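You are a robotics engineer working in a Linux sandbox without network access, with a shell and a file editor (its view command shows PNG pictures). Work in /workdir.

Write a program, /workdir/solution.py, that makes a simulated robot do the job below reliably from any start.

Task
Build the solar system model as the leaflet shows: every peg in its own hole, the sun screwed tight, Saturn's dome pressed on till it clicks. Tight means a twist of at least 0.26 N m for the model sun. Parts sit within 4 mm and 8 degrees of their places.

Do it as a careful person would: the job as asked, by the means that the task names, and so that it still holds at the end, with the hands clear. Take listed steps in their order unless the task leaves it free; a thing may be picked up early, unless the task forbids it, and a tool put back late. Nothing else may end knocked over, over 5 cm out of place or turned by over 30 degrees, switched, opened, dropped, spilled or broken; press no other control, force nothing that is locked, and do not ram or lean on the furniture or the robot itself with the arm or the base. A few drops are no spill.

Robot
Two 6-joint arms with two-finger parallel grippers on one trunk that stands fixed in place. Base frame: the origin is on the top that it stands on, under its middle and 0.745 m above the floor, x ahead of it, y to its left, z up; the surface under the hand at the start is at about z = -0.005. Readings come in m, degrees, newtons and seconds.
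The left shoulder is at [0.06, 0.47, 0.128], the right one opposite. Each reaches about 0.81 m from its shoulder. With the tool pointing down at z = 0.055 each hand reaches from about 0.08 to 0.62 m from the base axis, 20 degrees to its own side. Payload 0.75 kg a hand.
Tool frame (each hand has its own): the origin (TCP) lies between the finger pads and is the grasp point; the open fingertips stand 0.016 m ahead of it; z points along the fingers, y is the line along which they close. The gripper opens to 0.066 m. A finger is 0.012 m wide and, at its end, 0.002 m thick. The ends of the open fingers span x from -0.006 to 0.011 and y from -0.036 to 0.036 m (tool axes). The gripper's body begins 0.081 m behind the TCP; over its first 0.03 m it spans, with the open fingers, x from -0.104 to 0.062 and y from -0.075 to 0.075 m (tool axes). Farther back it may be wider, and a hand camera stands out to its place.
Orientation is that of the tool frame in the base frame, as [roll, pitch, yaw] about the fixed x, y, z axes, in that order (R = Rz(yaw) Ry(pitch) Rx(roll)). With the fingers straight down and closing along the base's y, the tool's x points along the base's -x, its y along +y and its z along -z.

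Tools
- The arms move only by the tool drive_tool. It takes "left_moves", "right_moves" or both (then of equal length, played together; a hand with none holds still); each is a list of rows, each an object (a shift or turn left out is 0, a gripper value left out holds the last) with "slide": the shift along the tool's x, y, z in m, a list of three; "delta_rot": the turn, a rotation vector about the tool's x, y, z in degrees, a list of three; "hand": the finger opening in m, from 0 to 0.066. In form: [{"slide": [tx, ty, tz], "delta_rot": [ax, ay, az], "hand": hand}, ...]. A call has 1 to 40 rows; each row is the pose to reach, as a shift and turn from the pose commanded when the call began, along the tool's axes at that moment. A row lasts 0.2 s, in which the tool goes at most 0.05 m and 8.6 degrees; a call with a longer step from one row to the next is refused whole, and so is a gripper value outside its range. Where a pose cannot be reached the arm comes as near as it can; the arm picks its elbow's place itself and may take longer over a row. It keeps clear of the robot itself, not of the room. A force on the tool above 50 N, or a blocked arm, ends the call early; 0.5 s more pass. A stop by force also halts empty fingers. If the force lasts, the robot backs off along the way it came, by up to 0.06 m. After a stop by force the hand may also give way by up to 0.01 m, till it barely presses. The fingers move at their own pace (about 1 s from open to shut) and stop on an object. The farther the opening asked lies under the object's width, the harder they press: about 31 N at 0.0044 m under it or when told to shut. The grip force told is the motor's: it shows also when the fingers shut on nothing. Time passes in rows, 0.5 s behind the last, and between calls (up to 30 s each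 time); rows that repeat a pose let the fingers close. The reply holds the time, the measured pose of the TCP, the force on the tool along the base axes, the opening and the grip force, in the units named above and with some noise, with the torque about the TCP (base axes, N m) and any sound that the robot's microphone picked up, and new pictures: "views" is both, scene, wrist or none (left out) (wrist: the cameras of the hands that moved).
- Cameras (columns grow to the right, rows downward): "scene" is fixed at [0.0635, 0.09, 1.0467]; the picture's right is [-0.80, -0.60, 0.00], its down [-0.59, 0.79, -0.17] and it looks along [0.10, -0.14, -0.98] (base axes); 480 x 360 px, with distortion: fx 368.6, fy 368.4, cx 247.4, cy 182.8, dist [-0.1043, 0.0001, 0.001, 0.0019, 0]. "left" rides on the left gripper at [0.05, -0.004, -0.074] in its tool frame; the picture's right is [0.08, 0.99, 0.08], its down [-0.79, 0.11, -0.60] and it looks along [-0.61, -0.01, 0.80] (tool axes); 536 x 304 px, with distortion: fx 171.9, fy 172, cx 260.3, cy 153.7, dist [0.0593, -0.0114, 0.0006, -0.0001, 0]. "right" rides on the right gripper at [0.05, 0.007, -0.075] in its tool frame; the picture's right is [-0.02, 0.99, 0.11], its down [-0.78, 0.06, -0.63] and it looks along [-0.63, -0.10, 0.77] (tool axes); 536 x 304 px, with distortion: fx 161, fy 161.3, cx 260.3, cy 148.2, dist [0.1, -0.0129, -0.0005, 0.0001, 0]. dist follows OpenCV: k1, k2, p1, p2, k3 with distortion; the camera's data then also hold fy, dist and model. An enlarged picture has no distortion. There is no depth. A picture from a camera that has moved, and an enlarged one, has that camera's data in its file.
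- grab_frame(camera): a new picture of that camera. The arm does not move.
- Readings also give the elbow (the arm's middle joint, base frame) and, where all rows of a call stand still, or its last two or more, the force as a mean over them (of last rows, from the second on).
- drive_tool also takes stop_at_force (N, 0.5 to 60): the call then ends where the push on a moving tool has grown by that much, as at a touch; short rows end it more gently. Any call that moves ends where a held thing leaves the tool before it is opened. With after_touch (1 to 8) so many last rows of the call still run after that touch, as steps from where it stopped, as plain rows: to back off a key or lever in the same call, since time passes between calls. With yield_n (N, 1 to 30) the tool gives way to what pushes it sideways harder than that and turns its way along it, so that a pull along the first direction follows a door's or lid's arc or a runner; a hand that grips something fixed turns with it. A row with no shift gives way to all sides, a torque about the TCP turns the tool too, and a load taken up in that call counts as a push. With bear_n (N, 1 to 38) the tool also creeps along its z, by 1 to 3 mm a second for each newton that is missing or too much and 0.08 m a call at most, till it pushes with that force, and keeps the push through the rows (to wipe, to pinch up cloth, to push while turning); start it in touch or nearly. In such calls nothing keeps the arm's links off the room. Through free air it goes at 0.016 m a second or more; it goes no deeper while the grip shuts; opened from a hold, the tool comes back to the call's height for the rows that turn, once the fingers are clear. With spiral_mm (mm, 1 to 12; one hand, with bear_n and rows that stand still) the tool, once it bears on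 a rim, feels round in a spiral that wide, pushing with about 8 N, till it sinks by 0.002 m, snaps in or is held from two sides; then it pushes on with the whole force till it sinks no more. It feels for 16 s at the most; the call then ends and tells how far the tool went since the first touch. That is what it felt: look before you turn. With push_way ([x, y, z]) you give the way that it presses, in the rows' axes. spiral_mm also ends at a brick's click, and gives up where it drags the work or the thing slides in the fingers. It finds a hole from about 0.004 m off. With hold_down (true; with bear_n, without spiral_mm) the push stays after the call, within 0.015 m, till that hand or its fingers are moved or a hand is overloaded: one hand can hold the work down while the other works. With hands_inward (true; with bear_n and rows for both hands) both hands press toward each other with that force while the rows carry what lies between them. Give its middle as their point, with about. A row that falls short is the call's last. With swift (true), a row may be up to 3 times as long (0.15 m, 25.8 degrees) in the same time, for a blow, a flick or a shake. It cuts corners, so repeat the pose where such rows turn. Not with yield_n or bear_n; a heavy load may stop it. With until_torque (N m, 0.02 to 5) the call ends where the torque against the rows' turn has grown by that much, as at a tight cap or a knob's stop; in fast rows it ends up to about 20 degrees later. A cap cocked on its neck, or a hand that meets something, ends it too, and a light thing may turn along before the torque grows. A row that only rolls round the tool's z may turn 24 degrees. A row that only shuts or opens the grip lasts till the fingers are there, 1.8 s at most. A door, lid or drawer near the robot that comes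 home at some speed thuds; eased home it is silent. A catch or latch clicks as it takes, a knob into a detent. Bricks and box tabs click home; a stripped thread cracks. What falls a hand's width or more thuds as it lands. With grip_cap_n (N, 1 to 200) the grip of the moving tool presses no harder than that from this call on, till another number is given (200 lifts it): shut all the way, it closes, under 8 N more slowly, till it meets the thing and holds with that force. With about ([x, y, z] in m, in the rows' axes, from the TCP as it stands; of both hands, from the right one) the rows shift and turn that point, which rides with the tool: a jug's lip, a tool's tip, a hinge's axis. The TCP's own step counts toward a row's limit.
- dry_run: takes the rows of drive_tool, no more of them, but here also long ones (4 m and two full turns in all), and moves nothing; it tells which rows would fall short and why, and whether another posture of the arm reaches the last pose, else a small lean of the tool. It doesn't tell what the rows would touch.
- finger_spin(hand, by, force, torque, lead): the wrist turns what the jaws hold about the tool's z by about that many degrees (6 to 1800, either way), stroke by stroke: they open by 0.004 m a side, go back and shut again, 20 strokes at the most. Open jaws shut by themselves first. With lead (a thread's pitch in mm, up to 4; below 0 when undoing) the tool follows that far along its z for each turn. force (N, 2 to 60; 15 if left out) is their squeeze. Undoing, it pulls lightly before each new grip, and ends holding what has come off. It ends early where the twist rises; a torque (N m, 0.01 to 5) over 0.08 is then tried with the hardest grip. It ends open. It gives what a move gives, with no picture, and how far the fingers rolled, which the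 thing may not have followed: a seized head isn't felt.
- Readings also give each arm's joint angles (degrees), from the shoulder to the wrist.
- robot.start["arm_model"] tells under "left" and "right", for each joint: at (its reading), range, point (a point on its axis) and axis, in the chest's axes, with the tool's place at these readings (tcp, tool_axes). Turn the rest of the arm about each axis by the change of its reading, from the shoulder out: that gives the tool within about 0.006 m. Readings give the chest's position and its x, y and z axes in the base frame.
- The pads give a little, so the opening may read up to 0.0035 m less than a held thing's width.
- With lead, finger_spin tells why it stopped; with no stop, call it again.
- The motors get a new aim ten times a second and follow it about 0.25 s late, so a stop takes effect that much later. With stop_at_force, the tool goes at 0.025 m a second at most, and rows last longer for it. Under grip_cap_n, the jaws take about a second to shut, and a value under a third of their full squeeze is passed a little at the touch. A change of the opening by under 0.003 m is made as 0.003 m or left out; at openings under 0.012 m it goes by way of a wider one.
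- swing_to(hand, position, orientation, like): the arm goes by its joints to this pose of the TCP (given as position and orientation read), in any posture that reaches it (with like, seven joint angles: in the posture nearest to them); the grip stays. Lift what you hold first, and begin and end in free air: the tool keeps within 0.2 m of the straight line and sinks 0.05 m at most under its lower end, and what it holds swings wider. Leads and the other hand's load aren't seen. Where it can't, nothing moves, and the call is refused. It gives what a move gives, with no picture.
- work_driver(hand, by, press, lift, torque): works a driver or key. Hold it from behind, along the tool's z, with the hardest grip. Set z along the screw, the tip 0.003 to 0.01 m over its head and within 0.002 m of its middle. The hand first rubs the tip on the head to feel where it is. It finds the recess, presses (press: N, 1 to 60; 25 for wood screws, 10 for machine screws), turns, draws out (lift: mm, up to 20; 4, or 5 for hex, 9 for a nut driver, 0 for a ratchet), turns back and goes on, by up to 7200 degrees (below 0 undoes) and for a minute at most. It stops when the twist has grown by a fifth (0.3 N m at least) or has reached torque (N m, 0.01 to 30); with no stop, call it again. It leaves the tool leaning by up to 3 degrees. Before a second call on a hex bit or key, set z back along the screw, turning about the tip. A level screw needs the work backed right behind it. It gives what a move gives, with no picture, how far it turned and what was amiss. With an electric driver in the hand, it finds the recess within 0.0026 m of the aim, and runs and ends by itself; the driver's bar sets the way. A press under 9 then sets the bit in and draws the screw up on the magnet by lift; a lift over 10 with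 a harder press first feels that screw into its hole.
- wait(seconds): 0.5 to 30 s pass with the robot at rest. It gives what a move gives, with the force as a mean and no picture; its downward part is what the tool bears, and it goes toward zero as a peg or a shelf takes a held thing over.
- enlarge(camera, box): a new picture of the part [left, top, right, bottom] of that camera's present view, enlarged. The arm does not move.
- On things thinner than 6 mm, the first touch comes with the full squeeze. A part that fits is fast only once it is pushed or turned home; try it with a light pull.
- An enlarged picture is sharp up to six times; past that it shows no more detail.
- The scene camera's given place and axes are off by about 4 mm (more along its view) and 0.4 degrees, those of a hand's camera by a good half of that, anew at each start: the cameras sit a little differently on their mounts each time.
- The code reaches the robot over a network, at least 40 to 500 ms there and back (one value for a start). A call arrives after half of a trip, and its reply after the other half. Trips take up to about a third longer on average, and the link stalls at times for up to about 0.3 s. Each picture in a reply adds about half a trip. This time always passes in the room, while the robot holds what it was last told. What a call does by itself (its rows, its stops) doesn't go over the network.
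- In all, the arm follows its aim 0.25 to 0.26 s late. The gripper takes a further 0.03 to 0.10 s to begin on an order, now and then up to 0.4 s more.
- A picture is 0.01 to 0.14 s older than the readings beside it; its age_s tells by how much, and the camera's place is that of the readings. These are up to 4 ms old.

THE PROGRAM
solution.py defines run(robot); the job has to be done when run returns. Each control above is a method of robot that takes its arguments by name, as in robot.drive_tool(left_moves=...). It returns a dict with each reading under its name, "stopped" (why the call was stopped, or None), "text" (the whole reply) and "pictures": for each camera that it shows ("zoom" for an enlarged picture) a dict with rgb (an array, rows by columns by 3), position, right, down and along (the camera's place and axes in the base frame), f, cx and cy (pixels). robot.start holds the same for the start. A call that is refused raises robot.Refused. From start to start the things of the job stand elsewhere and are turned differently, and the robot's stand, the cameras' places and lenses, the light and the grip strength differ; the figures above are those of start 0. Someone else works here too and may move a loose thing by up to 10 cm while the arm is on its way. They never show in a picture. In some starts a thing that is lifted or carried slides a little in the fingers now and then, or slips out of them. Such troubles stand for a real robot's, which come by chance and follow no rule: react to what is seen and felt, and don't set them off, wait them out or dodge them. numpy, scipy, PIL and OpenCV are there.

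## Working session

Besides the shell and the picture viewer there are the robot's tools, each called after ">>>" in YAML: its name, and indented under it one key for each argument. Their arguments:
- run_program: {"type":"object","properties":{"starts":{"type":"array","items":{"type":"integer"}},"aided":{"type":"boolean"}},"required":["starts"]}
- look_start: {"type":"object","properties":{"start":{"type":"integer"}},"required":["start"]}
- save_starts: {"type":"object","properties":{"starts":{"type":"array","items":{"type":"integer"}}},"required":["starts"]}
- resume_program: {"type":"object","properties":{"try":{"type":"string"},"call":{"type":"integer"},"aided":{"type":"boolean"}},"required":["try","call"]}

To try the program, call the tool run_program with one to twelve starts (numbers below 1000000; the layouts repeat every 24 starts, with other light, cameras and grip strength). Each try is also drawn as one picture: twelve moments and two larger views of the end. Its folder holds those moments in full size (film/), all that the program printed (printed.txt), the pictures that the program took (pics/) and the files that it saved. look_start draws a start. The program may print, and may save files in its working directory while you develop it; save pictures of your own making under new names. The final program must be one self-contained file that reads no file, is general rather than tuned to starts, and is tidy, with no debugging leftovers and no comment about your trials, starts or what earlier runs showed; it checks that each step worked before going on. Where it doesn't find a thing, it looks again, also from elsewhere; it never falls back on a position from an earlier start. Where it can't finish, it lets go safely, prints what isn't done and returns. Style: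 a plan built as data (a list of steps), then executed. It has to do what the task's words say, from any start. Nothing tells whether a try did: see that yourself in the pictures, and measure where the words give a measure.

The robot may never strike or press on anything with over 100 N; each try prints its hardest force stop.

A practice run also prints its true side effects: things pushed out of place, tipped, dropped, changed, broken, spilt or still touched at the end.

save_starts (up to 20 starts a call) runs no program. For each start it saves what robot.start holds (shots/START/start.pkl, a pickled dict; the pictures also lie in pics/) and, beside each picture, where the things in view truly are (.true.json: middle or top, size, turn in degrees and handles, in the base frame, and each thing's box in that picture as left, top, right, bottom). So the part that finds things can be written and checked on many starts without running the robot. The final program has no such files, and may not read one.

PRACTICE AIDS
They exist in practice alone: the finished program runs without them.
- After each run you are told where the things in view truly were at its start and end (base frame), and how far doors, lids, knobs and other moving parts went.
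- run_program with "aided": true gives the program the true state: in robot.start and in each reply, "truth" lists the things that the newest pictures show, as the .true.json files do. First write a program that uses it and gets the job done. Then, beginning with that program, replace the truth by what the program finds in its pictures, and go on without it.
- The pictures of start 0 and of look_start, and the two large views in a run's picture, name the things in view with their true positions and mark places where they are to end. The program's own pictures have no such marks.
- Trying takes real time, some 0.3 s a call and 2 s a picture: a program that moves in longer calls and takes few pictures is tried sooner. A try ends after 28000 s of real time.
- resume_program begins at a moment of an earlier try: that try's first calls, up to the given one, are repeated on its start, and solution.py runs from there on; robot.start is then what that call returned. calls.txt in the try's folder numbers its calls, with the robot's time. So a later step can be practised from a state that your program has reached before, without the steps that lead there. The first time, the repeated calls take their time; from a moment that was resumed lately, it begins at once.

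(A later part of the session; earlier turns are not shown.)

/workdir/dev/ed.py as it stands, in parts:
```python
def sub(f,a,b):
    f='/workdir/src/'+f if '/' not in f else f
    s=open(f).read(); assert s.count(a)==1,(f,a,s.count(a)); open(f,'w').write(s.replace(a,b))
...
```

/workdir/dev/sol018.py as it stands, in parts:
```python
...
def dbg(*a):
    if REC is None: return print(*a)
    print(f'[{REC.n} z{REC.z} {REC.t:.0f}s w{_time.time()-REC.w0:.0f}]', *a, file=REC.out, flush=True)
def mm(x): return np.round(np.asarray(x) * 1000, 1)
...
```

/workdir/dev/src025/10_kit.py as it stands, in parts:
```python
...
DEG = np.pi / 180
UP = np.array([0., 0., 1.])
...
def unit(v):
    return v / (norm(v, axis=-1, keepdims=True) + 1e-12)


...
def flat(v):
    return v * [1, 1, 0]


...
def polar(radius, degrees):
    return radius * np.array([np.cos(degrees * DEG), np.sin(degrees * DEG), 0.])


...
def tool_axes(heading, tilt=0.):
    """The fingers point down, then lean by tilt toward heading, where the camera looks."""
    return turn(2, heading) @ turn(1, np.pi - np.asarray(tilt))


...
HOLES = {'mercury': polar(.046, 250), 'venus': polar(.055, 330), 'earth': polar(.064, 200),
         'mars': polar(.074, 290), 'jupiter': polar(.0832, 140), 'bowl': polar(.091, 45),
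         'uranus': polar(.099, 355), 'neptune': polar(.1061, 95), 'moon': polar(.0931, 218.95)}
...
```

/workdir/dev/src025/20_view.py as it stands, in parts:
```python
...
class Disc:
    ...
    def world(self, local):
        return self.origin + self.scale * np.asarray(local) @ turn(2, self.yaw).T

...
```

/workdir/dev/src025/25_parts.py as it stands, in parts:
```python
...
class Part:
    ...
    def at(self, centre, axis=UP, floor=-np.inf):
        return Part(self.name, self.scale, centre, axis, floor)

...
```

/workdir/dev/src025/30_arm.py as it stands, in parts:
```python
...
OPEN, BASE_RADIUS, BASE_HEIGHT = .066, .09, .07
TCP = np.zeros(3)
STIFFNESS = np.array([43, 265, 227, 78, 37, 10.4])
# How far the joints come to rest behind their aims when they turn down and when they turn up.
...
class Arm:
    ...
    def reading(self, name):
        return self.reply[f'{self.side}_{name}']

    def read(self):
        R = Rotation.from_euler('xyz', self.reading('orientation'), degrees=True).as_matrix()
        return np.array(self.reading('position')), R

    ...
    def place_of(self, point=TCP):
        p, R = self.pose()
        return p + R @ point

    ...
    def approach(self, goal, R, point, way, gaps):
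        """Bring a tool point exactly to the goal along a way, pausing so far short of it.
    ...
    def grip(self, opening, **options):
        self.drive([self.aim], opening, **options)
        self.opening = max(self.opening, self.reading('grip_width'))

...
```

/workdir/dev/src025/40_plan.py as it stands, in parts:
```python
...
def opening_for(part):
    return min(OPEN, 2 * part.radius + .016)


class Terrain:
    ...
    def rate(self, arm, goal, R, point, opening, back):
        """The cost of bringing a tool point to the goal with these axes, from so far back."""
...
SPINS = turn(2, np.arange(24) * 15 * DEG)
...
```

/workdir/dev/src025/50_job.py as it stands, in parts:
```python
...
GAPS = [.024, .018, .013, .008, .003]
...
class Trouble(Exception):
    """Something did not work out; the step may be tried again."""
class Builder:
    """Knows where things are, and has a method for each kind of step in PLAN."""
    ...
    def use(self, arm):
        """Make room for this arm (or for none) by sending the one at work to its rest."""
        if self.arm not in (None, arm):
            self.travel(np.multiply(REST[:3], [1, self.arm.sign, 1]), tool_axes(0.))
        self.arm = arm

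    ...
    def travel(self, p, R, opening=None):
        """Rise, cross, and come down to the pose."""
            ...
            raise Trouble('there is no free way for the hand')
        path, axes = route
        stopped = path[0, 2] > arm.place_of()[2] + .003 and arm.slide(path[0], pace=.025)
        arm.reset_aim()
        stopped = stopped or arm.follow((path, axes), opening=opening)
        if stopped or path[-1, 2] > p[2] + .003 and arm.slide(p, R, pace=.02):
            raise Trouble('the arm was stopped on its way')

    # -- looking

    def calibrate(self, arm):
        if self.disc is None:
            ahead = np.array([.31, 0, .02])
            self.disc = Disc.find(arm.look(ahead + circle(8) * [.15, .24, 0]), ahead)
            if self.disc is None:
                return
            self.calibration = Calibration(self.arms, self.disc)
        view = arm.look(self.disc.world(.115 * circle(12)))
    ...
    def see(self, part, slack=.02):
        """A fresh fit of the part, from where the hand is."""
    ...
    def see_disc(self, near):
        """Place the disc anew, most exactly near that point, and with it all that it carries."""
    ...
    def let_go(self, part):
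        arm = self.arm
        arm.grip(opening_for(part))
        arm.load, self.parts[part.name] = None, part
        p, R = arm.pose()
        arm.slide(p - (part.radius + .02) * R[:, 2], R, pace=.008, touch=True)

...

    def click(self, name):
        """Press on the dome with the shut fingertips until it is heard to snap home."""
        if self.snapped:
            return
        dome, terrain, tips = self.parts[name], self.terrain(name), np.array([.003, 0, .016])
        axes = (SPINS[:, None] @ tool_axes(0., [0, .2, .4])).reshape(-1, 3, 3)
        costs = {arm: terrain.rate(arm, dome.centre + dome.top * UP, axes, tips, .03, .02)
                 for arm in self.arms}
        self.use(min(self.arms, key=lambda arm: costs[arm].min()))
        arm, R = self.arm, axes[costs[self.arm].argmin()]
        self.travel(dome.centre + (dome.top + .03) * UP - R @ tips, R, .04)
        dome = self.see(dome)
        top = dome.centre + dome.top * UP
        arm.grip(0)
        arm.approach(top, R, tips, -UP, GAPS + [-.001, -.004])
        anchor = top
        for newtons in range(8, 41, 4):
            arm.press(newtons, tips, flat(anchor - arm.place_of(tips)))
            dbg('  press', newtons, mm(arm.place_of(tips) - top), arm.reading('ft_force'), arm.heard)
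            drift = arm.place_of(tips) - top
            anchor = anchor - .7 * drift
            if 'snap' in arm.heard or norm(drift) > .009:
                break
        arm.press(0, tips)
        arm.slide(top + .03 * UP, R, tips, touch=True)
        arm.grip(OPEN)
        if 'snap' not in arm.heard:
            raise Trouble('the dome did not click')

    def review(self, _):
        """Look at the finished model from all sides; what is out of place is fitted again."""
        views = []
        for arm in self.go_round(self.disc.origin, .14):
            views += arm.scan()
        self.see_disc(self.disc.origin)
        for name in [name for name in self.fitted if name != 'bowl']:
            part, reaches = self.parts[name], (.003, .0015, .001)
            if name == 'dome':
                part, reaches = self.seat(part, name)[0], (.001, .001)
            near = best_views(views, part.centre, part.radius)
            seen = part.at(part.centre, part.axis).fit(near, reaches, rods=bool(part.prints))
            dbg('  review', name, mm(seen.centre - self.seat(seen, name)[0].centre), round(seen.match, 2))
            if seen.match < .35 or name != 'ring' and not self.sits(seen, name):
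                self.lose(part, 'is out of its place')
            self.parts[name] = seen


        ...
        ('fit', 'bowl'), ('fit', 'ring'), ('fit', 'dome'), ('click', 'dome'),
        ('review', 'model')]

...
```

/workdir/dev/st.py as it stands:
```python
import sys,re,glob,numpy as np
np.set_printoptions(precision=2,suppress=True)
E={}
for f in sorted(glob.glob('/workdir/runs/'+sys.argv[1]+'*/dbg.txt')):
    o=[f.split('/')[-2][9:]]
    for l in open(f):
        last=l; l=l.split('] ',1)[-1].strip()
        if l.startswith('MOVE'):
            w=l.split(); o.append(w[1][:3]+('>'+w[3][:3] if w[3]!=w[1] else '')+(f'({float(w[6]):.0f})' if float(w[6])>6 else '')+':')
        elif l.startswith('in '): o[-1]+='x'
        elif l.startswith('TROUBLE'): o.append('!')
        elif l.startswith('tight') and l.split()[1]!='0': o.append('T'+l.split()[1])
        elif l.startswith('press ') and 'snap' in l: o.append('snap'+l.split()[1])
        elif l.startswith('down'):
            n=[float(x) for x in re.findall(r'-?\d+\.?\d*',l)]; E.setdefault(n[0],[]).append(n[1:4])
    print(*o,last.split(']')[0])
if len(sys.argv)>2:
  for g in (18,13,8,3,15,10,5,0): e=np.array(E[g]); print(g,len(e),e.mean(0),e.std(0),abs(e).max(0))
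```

```bash
cd /workdir && PYTHONPATH=dev python3 - <<'E'
from ed import *
f='src/50_job.py'
s=open(f).read()
a=s.index('    def click(self, name):'); b=s.index('        dome = self.see(dome)\n')
s=s[:a]+'''    def hover(self, part, closing=TCP):
        """Bring the fingertips over a part, to close along that line if any.  Gives their axes."""
        terrain, top = self.terrain(part.name), part.centre + part.top * UP
        axes = (SPINS[:, None] @ tool_axes(0., [0, .2, .4])).reshape(-1, 3, 3)
        askew = 30 * (axes[:, :, 0] @ unit(closing)) ** 2
        costs = {arm: terrain.rate(arm, top, axes, TIPS, .03, .02) + askew for arm in self.arms}
        self.use(min(self.arms, key=lambda arm: costs[arm].min()))
        R = axes[costs[self.arm].argmin()]
        self.travel(top + .03 * UP - R @ TIPS, R, opening_for(part))
        return R

    def click(self, name):
        """Press on the dome with the shut fingertips until it is heard to snap home."""
        if self.snapped:
            return
        R = self.hover(self.parts[name])
        arm, dome = self.arm, self.see(self.parts[name])
'''+s[b+len('        dome = self.see(dome)\n'):]
a=s.index('    def click(self, name):'); b=s.index('    def review(self, _):')
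import re
body=re.sub(r'\btips\b','TIPS',s[a:b])
body+='''    def straighten(self, name):
        """If the press has left Saturn leaning in its hole, centre its dome between the fingers."""
        lean = TCP
        for _ in range(3):
            R = self.hover(self.parts[name], lean)
            self.see_disc(self.parts[name].centre)
            arm, dome = self.arm, self.parts[name]
            if lean.any():
                dome = dome.at(flat(self.disc.world(HOLES['bowl'])) + dome.centre * UP)
                arm.approach(dome.centre, R, TIPS, -UP, np.subtract(GAPS, GAPS[-1]))
                arm.grip(2 * dome.radius)
                dbg('  pinch', mm(arm.place_of(TIPS) - dome.centre), arm.reading('grip_width'), arm.reading('ft_force'), arm.reading('gripper_force'))
                self.let_go(dome)
            lean = flat(self.see(self.parts['ring'], slack=.05).axis)
            if norm(lean) < 2 * DEG:
                return
        raise Trouble('Saturn does not stand upright')

'''
s=s[:a]+body+s[b:]
# move hover among the helpers for getting about
a=s.index('    def hover('); b=s.index('    def click(')
hover=s[a:b]; s=s[:a]+s[b:]
s=s.replace('    # -- looking\n',hover+'    # -- looking\n')
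open(f,'w').write(s)
sub('src/30_arm.py','TCP = np.zeros(3)\n','TCP, TIPS = np.zeros(3), np.array([.003, 0, .016])\n')
E
sed -n '/def click/,/def review/p' src/50_job.py; grep -h -A14 "STEP click" runs/023_start110/dbg.txt | cut -c1-160
```

```text
    def click(self, name):
        """Press on the dome with the shut fingertips until it is heard to snap home."""
        if self.snapped:
            return
        R = self.hover(self.parts[name])
        arm, dome = self.arm, self.see(self.parts[name])
        top = dome.centre + dome.top * UP
        arm.grip(0)
        arm.approach(top, R, TIPS, -UP, GAPS + [-.001, -.004])
        anchor = top
        for newtons in range(8, 41, 4):
            arm.press(newtons, TIPS, flat(anchor - arm.place_of(TIPS)))
            dbg('  press', newtons, mm(arm.place_of(TIPS) - top), arm.reading('ft_force'), arm.heard)
            drift = arm.place_of(TIPS) - top
            anchor = anchor - .7 * drift
            if 'snap' in arm.heard or norm(drift) > .009:
                break
        arm.press(0, TIPS)
        arm.slide(top + .03 * UP, R, TIPS, touch=True)
        arm.grip(OPEN)
        if 'snap' not in arm.heard:
            raise Trouble('the dome did not click')

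    def straighten(self, name):
        """If the press has left Saturn leaning in its hole, centre its dome between the fingers."""
        lean = TCP
        for _ in range(3):
            R = self.hover(self.parts[name], lean)
            self.see_disc(self.parts[name].centre)
            arm, dome = self.arm, self.parts[name]
            if lean.any():
                dome = dome.at(flat(self.disc.world(HOLES['bowl'])) + dome.centre * UP)
                arm.approach(dome.centre, R, TIPS, -UP, np.subtract(GAPS, GAPS[-1]))
                arm.grip(2 * dome.radius)
                dbg('  pinch', mm(arm.place_of(TIPS) - dome.centre), arm.reading('grip_width'), arm.reading('ft_force'), arm.reading('gripper_force'))
                self.let_go(dome)
            lean = flat(self.see(self.parts['ring'], slack=.05).axis)
            if norm(lean) < 2 * DEG:
                return
        raise Trouble('Saturn does not stand upright')

    def review(self, _):
[849 z323 1049s w1778] STEP click dome
[849 z323 1049s w1778]   travel [395.4 -21.8 129.5] (array([124.6, 129.5]), 40, 7) cost 0.125
[852 z324 1059s w1787]   see dome [-0.1 -0.2  0.1] foot [-0.1 -0.2  0.1] tilt 2.4 match 0.93
[855 z324 1064s w1815]     down 18.0 [-0.9 -0.5 -1.9] [3.8, 6.5, 0.7] [1 1 0 0 0 1]
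[856 z324 1065s w1815]     down 13.0 [ 0.1  0.1 -0. ] [4.3, 5.1, -0.3] [1 1 0 0 0 1]
[857 z324 1066s w1816]     down 8.0 [-0.1  0.   2.1] [2.7, 4.3, 1.6] [1 1 0 0 0 1]
[858 z324 1067s w1817]     down 3.0 [-0.3  0.1  1.7] [3.8, 3.2, 0.4] [1 1 0 0 0 1]
[859 z324 1068s w1818]     down -1.0 [0.9 0.4 3.1] [3.6, 3.6, 2.5] [1 1 0 0 0 1]
[860 z324 1069s w1820]     down -4.0 [2.3 1.7 6.1] [4.0, 4.7, 4.8] [1 1 0 0 0 1]
[861 z324 1070s w1824]   press 8 [ 0.  -1.9  1. ] [2.4, 2.0, 11.5] thud
[862 z324 1071s w1826]   press 12 [-1.5 -3.6  0.3] [-0.7, -0.3, 16.7] thud
[863 z324 1072s w1830]    >> drive_tool None | heard: snap
[863 z324 1072s w1830]   press 16 [-1.6 -3.3 -0.1] [-2.2, -4.1, 18.0] thudsnap
[866 z324 1078s w1839] STEP review model
[866 z324 1078s w1839]   travel [ 280. -450.  220.] (array([140.6, 220. ]), 40, 30) cost 0.141
```

```bash
cd /workdir && PYTHONPATH=dev python3 - <<'E'
from ed import *
sub('src/50_job.py',"        ('review', 'model')]","        ('straighten', 'dome'), ('review', 'model')]")
E
cat > dev/inject2.py <<'E'

_click = Builder.click
def _askew(b, name):
    first = not b.snapped
    _click(b, name)
    if first:
        way = polar(1, abs(b.board.origin[0]) * 1e7 % 360)
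        R = b.hover(b.parts[name], way); b.see_disc(b.parts[name].centre); d = b.parts[name]
        d = d.at(flat(b.disc.world(HOLES['bowl'])) + d.centre * UP + .0035 * way)
        b.arm.approach(d.centre, R, TIPS, -UP, np.subtract(GAPS, GAPS[-1])); b.arm.grip(2 * d.radius)
        dbg('INJECTED lean', way); b.let_go(b.parts[name])
Builder.click = _askew
E
sh dev/mk.sh dev/inject2.py; echo ok
```

```text
ok
```

>>> run_program:
  starts: [137,122,110,113,14,5,7,20]
  aided: true

```text
start 137: the program ran to its end; ended at 1244 s after 831 calls; force stops 0; side effects: none; picture: runs/028_start137/film.png
truly, at the start (base frame, m): model mercury middle [0.143, -0.001, 0.019], turned -111.0 degrees; model venus middle [0.426, 0.328, 0.027], turned 54.0 degrees; model earth middle [0.24, -0.093, 0.028], turned -37.0 degrees; model mars middle [0.419, 0.436, 0.02], turned -34.0 degrees; model jupiter middle [0.26, 0.421, 0.029], turned -22.0 degrees; saturn bowl middle [0.365, -0.121, 0.029], turned 112.0 degrees; model uranus middle [0.099, 0.075, 0.025], turned 27.0 degrees; model neptune middle [0.336, 0.33, 0.03], turned 124.0 degrees; model moon middle [0.107, 0.345, 0.019], turned -99.0 degrees; saturn ring middle [0.345, -0.178, 0.013], turned 106.0 degrees; model sun middle [0.415, -0.067, 0.029], turned -111.0 degrees; saturn dome middle [0.426, -0.169, 0.023], turned -84.0 degrees; orbit disc middle [0.321, 0.081, 0.015], turned -84.0 degrees; cream work board middle [0.321, 0.081, 0.006], turned -84.0 degrees; solar system leaflet middle [0.584, 0.11, 0.127], turned -84.0 degrees; pink t-shirt middle [0.403, -0.387, 0.026], its own corners (two of the hem, then the upper outer ends) [[0.417, -0.466, -0.005], [0.4, -0.395, -0.005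], [0.496, -0.328, -0.005], [0.333, -0.45, -0.005]], the middle of its top edge [0.416, -0.302, -0.001], 20% lying open
truly, at the end (base frame, m): model mercury middle [0.277, 0.095, 0.03], turned -42.0 degrees; model venus middle [0.298, 0.036, 0.032], turned 164.0 degrees; model earth middle [0.293, 0.139, 0.033], turned 19.0 degrees; model mars middle [0.255, 0.053, 0.031], turned 47.0 degrees; model jupiter middle [0.365, 0.15, 0.04], turned 10.0 degrees; saturn bowl middle [0.387, 0.029, 0.034], turned 85.0 degrees; model uranus middle [0.321, -0.011, 0.035], turned 1.0 degrees; model neptune middle [0.42, 0.103, 0.035], turned 146.0 degrees; model moon middle [0.257, 0.148, 0.029], turned 69.0 degrees; saturn ring middle [0.387, 0.029, 0.055], turned 67.0 degrees; model sun middle [0.32, 0.084, 0.048], turned -77.0 degrees; saturn dome middle [0.387, 0.029, 0.067], turned -102.0 degrees; pink t-shirt middle [0.403, -0.387, 0.026], its own corners (two of the hem, then the upper outer ends) [[0.417, -0.466, -0.005], [0.4, -0.395, -0.005], [0.496, -0.328, -0.005], [0.333, -0.45, -0.005]], the middle of its top edge [0.416, -0.302, -0.001], 20% lying open; cream work board middle [0.321, 0.082, 0.006], turned -84.0 degrees; orbit disc middle [0.32, 0.084, 0.015], turned -84.0 degrees
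The model is built.

start 122: the program ran to its end; ended at 1029 s after 785 calls; force stops 0; side effects: none; picture: runs/028_start122/film.png
truly, at the start (base frame, m): model venus middle [0.418, 0.307, 0.032], turned 101.0 degrees; model earth middle [0.18, -0.097, 0.027], turned 128.0 degrees; model mars middle [0.347, 0.381, 0.008], turned -139.0 degrees; model jupiter middle [0.487, 0.413, 0.034], turned 23.0 degrees; saturn bowl middle [0.325, -0.151, 0.034], turned 52.0 degrees; model uranus middle [0.138, 0.163, 0.029], turned 129.0 degrees; model neptune middle [0.458, 0.345, 0.035], turned -43.0 degrees; model moon middle [0.25, 0.304, 0.029], turned 102.0 degrees; saturn ring middle [0.317, -0.231, 0.017], turned -113.0 degrees; model sun middle [0.391, -0.137, 0.033], turned 148.0 degrees; saturn dome middle [0.4, -0.239, 0.028], turned -96.0 degrees; orbit disc middle [0.35, 0.037, 0.019], turned -96.0 degrees; cream work board middle [0.35, 0.037, 0.01], turned -96.0 degrees; solar system leaflet middle [0.617, 0.003, 0.13], turned -94.0 degrees; pink t-shirt middle [0.329, -0.439, 0.029], its own corners (two of the hem, then the upper outer ends) [[0.325, -0.518, -0.001], [0.324, -0.445, -0.002], [0.432, -0.4, -0.002], [0.247, -0.485, -0.002]], the middle of its top edge [0.361, -0.358, 0.002], 20% lying open
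truly, at the end (base frame, m): model mercury middle [0.311, 0.058, 0.034], turned -21.0 degrees; model venus middle [0.32, -0.007, 0.037], turned 46.0 degrees; model earth middle [0.337, 0.099, 0.038], turned 143.0 degrees; model mars middle [0.281, 0.02, 0.036], turned -8.0 degrees; model jupiter middle [0.412, 0.094, 0.045], turned -56.0 degrees; saturn bowl middle [0.409, -0.033, 0.039], turned 6.0 degrees; model uranus middle [0.333, -0.059, 0.04], turned 152.0 degrees; model neptune middle [0.458, 0.035, 0.04], turned -156.0 degrees; model moon middle [0.303, 0.116, 0.034], turned -159.0 degrees; saturn ring middle [0.409, -0.034, 0.06], turned 175.0 degrees; model sun middle [0.352, 0.037, 0.054], turned 55.0 degrees; saturn dome middle [0.409, -0.034, 0.073], turned -176.0 degrees; pink t-shirt middle [0.329, -0.439, 0.029], its own corners (two of the hem, then the upper outer ends) [[0.325, -0.518, -0.001], [0.324, -0.445, -0.002], [0.432, -0.4, -0.002], [0.247, -0.485, -0.002]], the middle of its top edge [0.361, -0.358, 0.002], 20% lying open
The model is built.

start 110: the program ran to its end; ended at 938 s after 775 calls; force stops 0; side effects: none; picture: runs/028_start110/film.png
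truly, at the start (base frame, m): model mercury middle [0.207, -0.096, 0.03], turned 138.0 degrees; model venus middle [0.192, -0.225, 0.032], turned -135.0 degrees; model earth middle [0.327, 0.307, 0.033], turned 47.0 degrees; model mars middle [0.404, 0.387, 0.025], turned -163.0 degrees; model jupiter middle [0.472, 0.298, 0.04], turned 166.0 degrees; saturn bowl middle [0.358, -0.103, 0.034], turned 169.0 degrees; model uranus middle [0.359, 0.205, 0.036], turned -91.0 degrees; model neptune middle [0.255, 0.273, 0.035], turned -2.0 degrees; model moon middle [0.144, 0.354, 0.023], turned -121.0 degrees; saturn ring middle [0.318, -0.215, 0.018], turned -75.0 degrees; model sun middle [0.458, -0.122, 0.026], turned -8.0 degrees; saturn dome middle [0.4, -0.22, 0.028], turned -93.0 degrees; orbit disc middle [0.339, 0.047, 0.02], turned -93.0 degrees; cream work board middle [0.339, 0.047, 0.011], turned -93.0 degrees; solar system leaflet middle [0.608, -0.012, 0.131], turned -94.0 degrees; pink t-shirt middle [0.34, -0.429, 0.03], its own corners (two of the hem, then the upper outer ends) [[0.34, -0.508, 0.0], [0.336, -0.435, 0.0], [0.441, -0.385, 0.0], [0.26, -0.479, 0.0]], the middle of its top edge [0.368, -0.346, 0.003], 20% lying open
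truly, at the end (base frame, m): model mercury middle [0.294, 0.071, 0.035], turned -180.0 degrees; model venus middle [0.306, 0.008, 0.037], turned 138.0 degrees; model earth middle [0.317, 0.113, 0.038], turned 121.0 degrees; model mars middle [0.266, 0.032, 0.036], turned 119.0 degrees; model jupiter middle [0.389, 0.114, 0.045], turned 88.0 degrees; saturn bowl middle [0.395, -0.012, 0.039], turned 172.0 degrees; model uranus middle [0.322, -0.042, 0.04], turned -30.0 degrees; model neptune middle [0.439, 0.057, 0.04], turned 53.0 degrees; model moon middle [0.282, 0.126, 0.034], turned 53.0 degrees; saturn ring middle [0.394, -0.012, 0.06], turned -131.0 degrees; model sun middle [0.335, 0.053, 0.054], turned -100.0 degrees; saturn dome middle [0.395, -0.012, 0.073], turned -120.0 degrees; pink t-shirt middle [0.34, -0.429, 0.03], its own corners (two of the hem, then the upper outer ends) [[0.34, -0.508, 0.0], [0.336, -0.435, 0.0], [0.441, -0.385, 0.0], [0.26, -0.479, 0.0]], the middle of its top edge [0.368, -0.346, 0.003], 20% lying open
The model is built.

start 113: the program ran to its end; ended at 1378 s after 811 calls; force stops 0; side effects: none; picture: runs/028_start113/film.png
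truly, at the start (base frame, m): model mercury middle [0.143, -0.001, 0.019], turned -111.0 degrees; model venus middle [0.426, 0.328, 0.027], turned 54.0 degrees; model earth middle [0.24, -0.093, 0.028], turned -37.0 degrees; model mars middle [0.42, 0.436, 0.02], turned -34.0 degrees; model jupiter middle [0.26, 0.421, 0.029], turned -22.0 degrees; saturn bowl middle [0.365, -0.121, 0.029], turned 112.0 degrees; model uranus middle [0.099, 0.075, 0.025], turned 27.0 degrees; model neptune middle [0.336, 0.33, 0.03], turned 124.0 degrees; model moon middle [0.107, 0.345, 0.019], turned -99.0 degrees; saturn ring middle [0.345, -0.178, 0.013], turned 106.0 degrees; model sun middle [0.415, -0.068, 0.029], turned -111.0 degrees; saturn dome middle [0.426, -0.169, 0.023], turned -84.0 degrees; orbit disc middle [0.321, 0.081, 0.015], turned -84.0 degrees; cream work board middle [0.321, 0.081, 0.006], turned -84.0 degrees; solar system leaflet middle [0.584, 0.11, 0.127], turned -84.0 degrees; pink t-shirt middle [0.403, -0.388, 0.026], its own corners (two of the hem, then the upper outer ends) [[0.417, -0.466, -0.005], [0.4, -0.395, -0.005], [0.496, -0.328, -0.005], [0.333, -0.45, -0.005]], the middle of its top edge [0.416, -0.302, -0.001], 20% lying open
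truly, at the end (base frame, m): model mercury middle [0.278, 0.093, 0.03], turned -31.0 degrees; model venus middle [0.299, 0.034, 0.032], turned 155.0 degrees; model earth middle [0.294, 0.137, 0.033], turned 20.0 degrees; model mars middle [0.257, 0.051, 0.031], turned 45.0 degrees; model jupiter middle [0.366, 0.148, 0.04], turned 127.0 degrees; model uranus middle [0.321, -0.013, 0.035], turned 27.0 degrees; model neptune middle [0.421, 0.1, 0.035], turned 136.0 degrees; model moon middle [0.258, 0.146, 0.029], turned 87.0 degrees; saturn ring middle [0.389, 0.026, 0.055], turned -154.0 degrees; model sun middle [0.321, 0.082, 0.048], turned -89.0 degrees; saturn dome middle [0.388, 0.026, 0.067], turned -95.0 degrees; pink t-shirt middle [0.403, -0.388, 0.026], its own corners (two of the hem, then the upper outer ends) [[0.417, -0.466, -0.005], [0.4, -0.395, -0.005], [0.496, -0.328, -0.005], [0.333, -0.45, -0.005]], the middle of its top edge [0.416, -0.302, -0.001], 20% lying open; cream work board middle [0.321, 0.082, 0.006], turned -84.0 degrees; orbit disc middle [0.321, 0.082, 0.015], turned -85.0 degrees
The model is built.

start 14: the program ran to its end; ended at 1172 s after 774 calls; force stops 0; side effects: none; picture: runs/028_start14/film.png
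truly, at the start (base frame, m): model mercury middle [0.207, -0.096, 0.03], turned 138.0 degrees; model venus middle [0.192, -0.225, 0.032], turned -135.0 degrees; model earth middle [0.327, 0.307, 0.033], turned 47.0 degrees; model mars middle [0.404, 0.387, 0.025], turned -163.0 degrees; model jupiter middle [0.472, 0.298, 0.04], turned 166.0 degrees; saturn bowl middle [0.358, -0.103, 0.034], turned 169.0 degrees; model uranus middle [0.359, 0.205, 0.036], turned -91.0 degrees; model neptune middle [0.255, 0.273, 0.035], turned -2.0 degrees; model moon middle [0.144, 0.354, 0.023], turned -121.0 degrees; saturn ring middle [0.318, -0.215, 0.018], turned -75.0 degrees; model sun middle [0.459, -0.121, 0.026], turned -3.0 degrees; saturn dome middle [0.4, -0.22, 0.028], turned -93.0 degrees; orbit disc middle [0.339, 0.047, 0.02], turned -93.0 degrees; cream work board middle [0.339, 0.047, 0.011], turned -93.0 degrees; solar system leaflet middle [0.608, -0.012, 0.131], turned -94.0 degrees
truly, at the end (base frame, m): model mercury middle [0.294, 0.072, 0.035], turned -176.0 degrees; model venus middle [0.304, 0.009, 0.037], turned 127.0 degrees; model earth middle [0.319, 0.113, 0.038], turned 128.0 degrees; model mars middle [0.265, 0.034, 0.036], turned -84.0 degrees; model jupiter middle [0.393, 0.11, 0.045], turned 77.0 degrees; saturn bowl middle [0.391, -0.016, 0.039], turned 162.0 degrees; model uranus middle [0.318, -0.042, 0.04], turned -39.0 degrees; model neptune middle [0.439, 0.052, 0.04], turned 47.0 degrees; model moon middle [0.285, 0.129, 0.034], turned -128.0 degrees; saturn ring middle [0.392, -0.015, 0.06], turned -136.0 degrees; model sun middle [0.335, 0.053, 0.054], turned -99.0 degrees; saturn dome middle [0.391, -0.016, 0.073], turned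 -149.0 degrees; pink t-shirt middle [0.34, -0.429, 0.03], its own corners (two of the hem, then the upper outer ends) [[0.34, -0.508, 0.0], [0.336, -0.435, 0.0], [0.441, -0.385, 0.0], [0.26, -0.479, 0.0]], the middle of its top edge [0.368, -0.346, 0.003], 20% lying open
The model is built.

start 5: the program ran to its end; ended at 1155 s after 815 calls; force stops 0; side effects: none; picture: runs/028_start5/film.png
truly, at the start (base frame, m): model mercury middle [0.157, 0.224, 0.025], turned 104.0 degrees; model venus middle [0.364, 0.097, 0.028], turned -59.0 degrees; model earth middle [0.112, -0.091, 0.023], turned -23.0 degrees; model mars middle [0.42, 0.269, 0.021], turned 179.0 degrees; model jupiter middle [0.266, -0.245, 0.035], turned -36.0 degrees; saturn bowl middle [0.241, 0.225, 0.029], turned 50.0 degrees; model uranus middle [0.375, 0.238, 0.031], turned -172.0 degrees; model neptune middle [0.14, 0.153, 0.03], turned 124.0 degrees; model moon middle [0.221, -0.278, 0.025], turned -168.0 degrees; saturn ring middle [0.269, -0.321, 0.014], turned -85.0 degrees; model sun middle [0.369, -0.239, 0.022], turned -119.0 degrees; saturn dome middle [0.348, -0.318, 0.024], turned -88.0 degrees; orbit disc middle [0.266, -0.067, 0.016], turned -88.0 degrees; solar system leaflet middle [0.528, -0.101, 0.128], turned -88.0 degrees; cream work board middle [0.266, -0.067, 0.007], turned -88.0 degrees
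truly, at the end (base frame, m): model mercury middle [0.225, -0.056, 0.03], turned 35.0 degrees; model venus middle [0.24, -0.115, 0.032], turned -108.0 degrees; model earth middle [0.244, -0.014, 0.033], turned 151.0 degrees; model mars middle [0.2, -0.095, 0.031], turned 80.0 degrees; model jupiter middle [0.315, -0.01, 0.04], turned 2.0 degrees; saturn bowl middle [0.327, -0.129, 0.034], turned 91.0 degrees; model uranus middle [0.259, -0.163, 0.035], turned -110.0 degrees; model neptune middle [0.365, -0.06, 0.035], turned -152.0 degrees; model moon middle [0.209, -0.003, 0.029], turned -119.0 degrees; saturn ring middle [0.327, -0.129, 0.054], turned -119.0 degrees; model sun middle [0.266, -0.07, 0.048], turned -130.0 degrees; saturn dome middle [0.327, -0.129, 0.066], turned -112.0 degrees; pink t-shirt middle [0.31, -0.541, 0.027], its own corners (two of the hem, then the upper outer ends) [[0.317, -0.62, -0.004], [0.306, -0.548, -0.004], [0.407, -0.489, -0.004], [0.235, -0.598, -0.004]], the middle of its top edge [0.33, -0.456, 0.0], 20% lying open; orbit disc middle [0.266, -0.07, 0.016], turned -89.0 degrees; solar system leaflet middle [0.528, -0.101, 0.128], turned -88.0 degrees
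The model is built.

start 7: the program ran to its end; ended at 1140 s after 820 calls; force stops 0; side effects: none; picture: runs/028_start7/film.png
truly, at the start (base frame, m): model mercury middle [0.153, -0.342, 0.018], turned -121.0 degrees; model venus middle [0.418, 0.139, 0.027], turned -25.0 degrees; model earth middle [0.249, -0.21, 0.027], turned 59.0 degrees; model mars middle [0.478, 0.186, 0.02], turned 101.0 degrees; model jupiter middle [0.346, 0.245, 0.035], turned -100.0 degrees; saturn bowl middle [0.311, -0.233, 0.028], turned -124.0 degrees; model uranus middle [0.267, 0.136, 0.03], turned 18.0 degrees; model neptune middle [0.431, 0.224, 0.029], turned 74.0 degrees; model moon middle [0.252, 0.235, 0.023], turned 0.0 degrees; saturn ring middle [0.302, -0.337, 0.012], turned -99.0 degrees; model sun middle [0.443, -0.235, 0.019], turned -13.0 degrees; saturn dome middle [0.386, -0.34, 0.022], turned -92.0 degrees; orbit disc middle [0.315, -0.07, 0.014], turned -92.0 degrees; cream work board middle [0.315, -0.07, 0.005], turned -92.0 degrees; solar system leaflet middle [0.584, -0.136, 0.125], turned -92.0 degrees; pink t-shirt middle [0.33, -0.545, 0.024], its own corners (two of the hem, then the upper outer ends) [[0.333, -0.625, -0.006], [0.326, -0.552, -0.007], [0.43, -0.499, -0.007], [0.252, -0.598, -0.007]], the middle of its top edge [0.356, -0.462, -0.003], 20% lying open
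truly, at the end (base frame, m): model mercury middle [0.272, -0.053, 0.029], turned -45.0 degrees; model venus middle [0.285, -0.116, 0.032], turned -124.0 degrees; model earth middle [0.295, -0.01, 0.032], turned -123.0 degrees; model mars middle [0.244, -0.093, 0.03], turned 118.0 degrees; model jupiter middle [0.37, -0.009, 0.04], turned -60.0 degrees; saturn bowl middle [0.376, -0.136, 0.033], turned -151.0 degrees; model uranus middle [0.302, -0.167, 0.035], turned 50.0 degrees; model neptune middle [0.42, -0.065, 0.034], turned 93.0 degrees; model moon middle [0.259, 0.004, 0.028], turned 101.0 degrees; saturn ring middle [0.376, -0.136, 0.055], turned 109.0 degrees; model sun middle [0.315, -0.07, 0.048], turned 174.0 degrees; saturn dome middle [0.376, -0.135, 0.067], turned 151.0 degrees; pink t-shirt middle [0.33, -0.545, 0.024], its own corners (two of the hem, then the upper outer ends) [[0.333, -0.625, -0.006], [0.326, -0.552, -0.007], [0.43, -0.499, -0.007], [0.252, -0.598, -0.007]], the middle of its top edge [0.356, -0.462, -0.003], 20% lying open; orbit disc middle [0.315, -0.07, 0.014], turned -92.0 degrees
The model is built.

start 20: the program ran to its end; ended at 1293 s after 763 calls; force stops 0; side effects: none; picture: runs/028_start20/film.png
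truly, at the start (base frame, m): model mercury middle [0.146, -0.134, 0.023], turned 55.0 degrees; model venus middle [0.402, 0.386, 0.025], turned -3.0 degrees; model earth middle [0.215, -0.277, 0.026], turned -28.0 degrees; model mars middle [0.477, 0.286, 0.03], turned -13.0 degrees; model jupiter middle [0.366, -0.09, 0.038], turned 50.0 degrees; saturn bowl middle [0.325, 0.345, 0.033], turned 1.0 degrees; model uranus middle [0.172, 0.156, 0.028], turned -171.0 degrees; model neptune middle [0.485, 0.186, 0.034], turned 84.0 degrees; model moon middle [0.241, 0.308, 0.028], turned 173.0 degrees; saturn ring middle [0.337, -0.191, 0.017], turned 87.0 degrees; model sun middle [0.429, -0.105, 0.033], turned 154.0 degrees; saturn dome middle [0.416, -0.195, 0.027], turned -93.0 degrees; orbit disc middle [0.353, 0.059, 0.019], turned -93.0 degrees; cream work board middle [0.353, 0.059, 0.011], turned -93.0 degrees; solar system leaflet middle [0.599, 0.114, 0.131], turned -93.0 degrees; pink t-shirt middle [0.362, -0.417, 0.031], its own corners (two of the hem, then the upper outer ends) [[0.363, -0.496, 0.0], [0.357, -0.424, 0.0], [0.462, -0.372, 0.0], [0.283, -0.468, 0.0]], the middle of its top edge [0.388, -0.334, 0.004], 20% lying open
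truly, at the end (base frame, m): model mercury middle [0.313, 0.078, 0.033], turned 117.0 degrees; model venus middle [0.325, 0.019, 0.036], turned 121.0 degrees; model earth middle [0.335, 0.118, 0.036], turned -135.0 degrees; model mars middle [0.287, 0.041, 0.035], turned 32.0 degrees; model jupiter middle [0.405, 0.118, 0.043], turned 2.0 degrees; saturn bowl middle [0.409, -0.002, 0.037], turned 76.0 degrees; model uranus middle [0.339, -0.03, 0.039], turned -39.0 degrees; model neptune middle [0.451, 0.064, 0.038], turned 29.0 degrees; saturn ring middle [0.409, -0.002, 0.057], turned 30.0 degrees; model sun middle [0.353, 0.061, 0.051], turned -151.0 degrees; saturn dome middle [0.409, -0.002, 0.069], turned -107.0 degrees; pink t-shirt middle [0.362, -0.417, 0.031], its own corners (two of the hem, then the upper outer ends) [[0.363, -0.496, 0.0], [0.357, -0.424, 0.0], [0.462, -0.372, 0.0], [0.283, -0.468, 0.0]], the middle of its top edge [0.388, -0.334, 0.004], 20% lying open; cream work board middle [0.353, 0.06, 0.011], turned -93.0 degrees; orbit disc middle [0.353, 0.061, 0.019], turned -93.0 degrees
The model is built.
```

```bash
cd /workdir && for r in runs/028_*; do echo $r; sed -n '/STEP straighten/,$p' $r/dbg.txt | grep -v "down\|review [svmenuj]\|travel" | cut -c1-150; done; python3 dev/st.py 028
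```

```text
runs/028_start110
[741 z255 904s w1232] STEP straighten dome
[743 z256 905s w1234]   disc [ 0.2 -0.2 -0.1] [-0.06  0.03  0.01]
[744 z257 905s w1236]   see ring [-1.8  1.7  0. ] foot [-1.7  1.7  0. ] tilt 3.3 match 0.84
[746 z258 909s w1239]   disc [-0.2 -0.3 -0.1] [-0.1   0.04 -0.02]
[752 z258 916s w1245]   pinch [0.4 0.7 1.3] 0.033 [2.2, 3.7, 0.8] 0.1
[755 z259 919s w1250]   see ring [ 1.8 -1.2  0. ] foot [ 1.8 -1.2  0. ] tilt 0.1 match 0.81
[774 z274 934s w1269]   disc [-0.1  0.5 -0. ] [0.07 0.08 0.02]
[774 z274 934s w1269]   review ring [ 0.2  0.2 -1.4] 0.8
[774 z274 934s w1269]   review dome [0.1 0.4 0.4] 0.9
[775 z274 938s w1272] end
runs/028_start113
[760 z258 1300s w1619] STEP straighten dome
[764 z260 1304s w1625]   NO TRACK
[765 z261 1304s w1627]   see ring [-1.8 -0.6  0.2] foot [-1.7 -0.6  0.2] tilt 2.1 match 0.86
[767 z262 1311s w1631]   disc [ 0.  -0.2  0.6] [ 0.06 -0.04 -0.1 ]
[773 z262 1321s w1638]   pinch [0.2 0.1 1.3] 0.0329 [1.3, -1.5, 1.4] 0.1
[776 z263 1324s w1644]   see ring [ 1.3 -0.5 -0.4] foot [ 1.3 -0.5 -0.4] tilt 0.1 match 0.81
[810 z292 1365s w1683]   disc [ 0.1 -0.5 -0.4] [-0.01 -0.17 -0.03]
[810 z292 1365s w1683]   review ring [ 0.8  0.5 -1.6] 0.85
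[810 z292 1365s w1683]   review dome [-0.3 -0.1  0.4] 0.89
[811 z292 1378s w1687] end
runs/028_start122
[762 z263 1005s w1383] STEP straighten dome
[764 z264 1009s w1386]   disc [0.  0.2 0. ] [-0.03  0.02  0.05]
[765 z265 1009s w1388]   see ring [ 0.7  0.2 -0.1] foot [ 0.7  0.2 -0.1] tilt 0.1 match 0.89
[784 z280 1024s w1406]   disc [ 0.  -0.3 -0.3] [ 0.03  0.07 -0.04]
[784 z280 1024s w1406]   review ring [ 0.3  0.  -1.1] 0.84
[784 z280 1024s w1406]   review dome [-0.1  0.6  0.3] 0.86
[785 z280 1029s w1409] end
runs/028_start137
[791 z262 1190s w1581] STEP straighten dome
[796 z264 1200s w1591]   NO TRACK
[797 z265 1200s w1593]   see ring [-1.6 -2.6 -0.3] foot [-1.6 -2.5 -0.3] tilt 0.1 match 0.86
[830 z294 1233s w1627]   disc [-0.2 -0.4 -0.4] [ 0.07 -0.11 -0.18]
[830 z294 1233s w1627]   review ring [-0.2  1.  -1.3] 0.84
[830 z294 1233s w1627]   review dome [ 0.2 -0.2  0.4] 0.91
[831 z294 1244s w1632] end
runs/028_start14
[739 z255 1125s w1527] STEP straighten dome
[742 z256 1129s w1530]   disc [-0.1 -0.  -0.2] [-0.11 -0.   -0.02]
[743 z257 1129s w1532]   see ring [ 1.9 -0.  -0.4] foot [ 1.8  0.  -0.4] tilt 2.6 match 0.89
[745 z258 1133s w1536]   disc [ 0.1  0.1 -0. ] [-0.07 -0.03 -0.02]
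[751 z258 1142s w1543]   pinch [ 0.1 -0.4  0.1] 0.0326 [1.7, 0.2, -0.1] 0.7
[754 z259 1146s w1548]   see ring [-1.8  0.5 -0. ] foot [-1.7  0.5 -0. ] tilt 0.0 match 0.82
[773 z274 1164s w1569]   disc [-0.1 -0.1 -0.4] [0.03 0.04 0.03]
[773 z274 1164s w1569]   review ring [ 0.   0.4 -1. ] 0.83
[773 z274 1164s w1569]   review dome [-0.4  0.   0.3] 0.84
[774 z274 1172s w1572] end
runs/028_start20
[729 z255 1240s w1572] STEP straighten dome
[731 z256 1243s w1574]   disc [-0.   0.2 -0.1] [-0.05  0.03 -0.02]
[732 z257 1243s w1577]   see ring [-2.   1.6 -0. ] foot [-1.9  1.5 -0. ] tilt 3.4 match 0.86
[734 z258 1248s w1580]   disc [-0.1 -0.2 -0.2] [-0.01  0.05  0.04]
[740 z258 1258s w1588]   pinch [-0.4 -0.2  0.1] 0.0314 [1.2, 3.3, 0.6] 0.1
[743 z259 1262s w1593]   see ring [ 2.3 -1.9  0.3] foot [ 2.2 -1.9  0.3] tilt 0.1 match 0.84
[762 z274 1283s w1616]   disc [ 0.3 -0.1  0.2] [0.   0.07 0.08]
[762 z274 1283s w1616]   review ring [ 0.4 -0.2 -0.7] 0.83
[762 z274 1283s w1616]   review dome [0.  0.4 0.3] 0.87
[763 z274 1293s w1619] end
runs/028_start5
[778 z263 1118s w1502] STEP straighten dome
[780 z264 1124s w1507]   disc [-0.   0.2 -0.1] [ 0.06  0.02 -0.01]
[781 z265 1124s w1509]   see ring [0.6 0.4 0.1] foot [0.6 0.4 0.1] tilt 0.3 match 0.93
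[814 z294 1148s w1539]   disc [-0.2  0.1  0.2] [ 0.01 -0.02  0.02]
[814 z294 1148s w1539]   review ring [ 0.3  0.6 -1.4] 0.93
[814 z294 1148s w1539]   review dome [-0.4 -0.1  0.2] 0.92
[815 z294 1155s w1542] end
runs/028_start7
[782 z267 1100s w1439] STEP straighten dome
[784 z268 1102s w1441]   disc [-0.2 -0.4 -0.1] [ 0.07  0.04 -0.08]
[785 z269 1102s w1444]   see ring [-0.1  0.6 -0.1] foot [-0.2  0.6 -0.1] tilt 1.4 match 0.92
[819 z298 1134s w1478]   disc [-0.1 -0.  -0. ] [0.07 0.   0.  ]
[819 z298 1134s w1479]   review ring [ 0.1  1.2 -1.5] 0.92
[819 z298 1134s w1479]   review dome [0.1 0.3 0.3] 0.93
[820 z298 1140s w1482] end
110 sun:x T0.72 ven:x mer:x mar:x moo:x ear:x nep:x ura:x jup:x bow:x rin:x dom:x snap12 [775 z274 938s w1272
113 sun:x T0.51 ven:x mer:x mar:x moo:x ear:x nep:xx ura:x jup:x bow:x rin:x dom(6):x snap12 [811 z292 1378s w1687
122 sun:x T0.53 ven:x mer:x mar:x moo:x ear:x nep:x ura:xx jup:x bow:x rin:x dom:x snap16 [785 z280 1029s w1409
137 sun:x T0.49 ven:x mer:x mar:x moo:x ear:x nep:xxx ura:x jup:x bow:x rin:x dom(6):xx snap24 [831 z294 1244s w1632
14 sun:x T0.62 ven:x mer:x mar:x moo:x ear:x nep:x ura:x jup:x bow:x rin:x dom:x snap12 [774 z274 1172s w1572
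20 sun:x T0.54 ven:x mer:x mar:x moo:x ear(7):x nep:x ura:x jup:x bow:x rin:x dom:x snap8 [763 z274 1293s w1619
5 sun:x T0.57 ven:x mer:x mar:x moo:x ear:x nep:x ura(8):xxx jup:xx bow(7):x rin:x dom:x snap8 [815 z294 1155s w1542
7 sun:x T0.83 ven(6):x mer:x mar:xx moo:x ear:x nep:x ura:x jup:x bow:x rin:x dom:x snap24 [820 z298 1140s w1482
```

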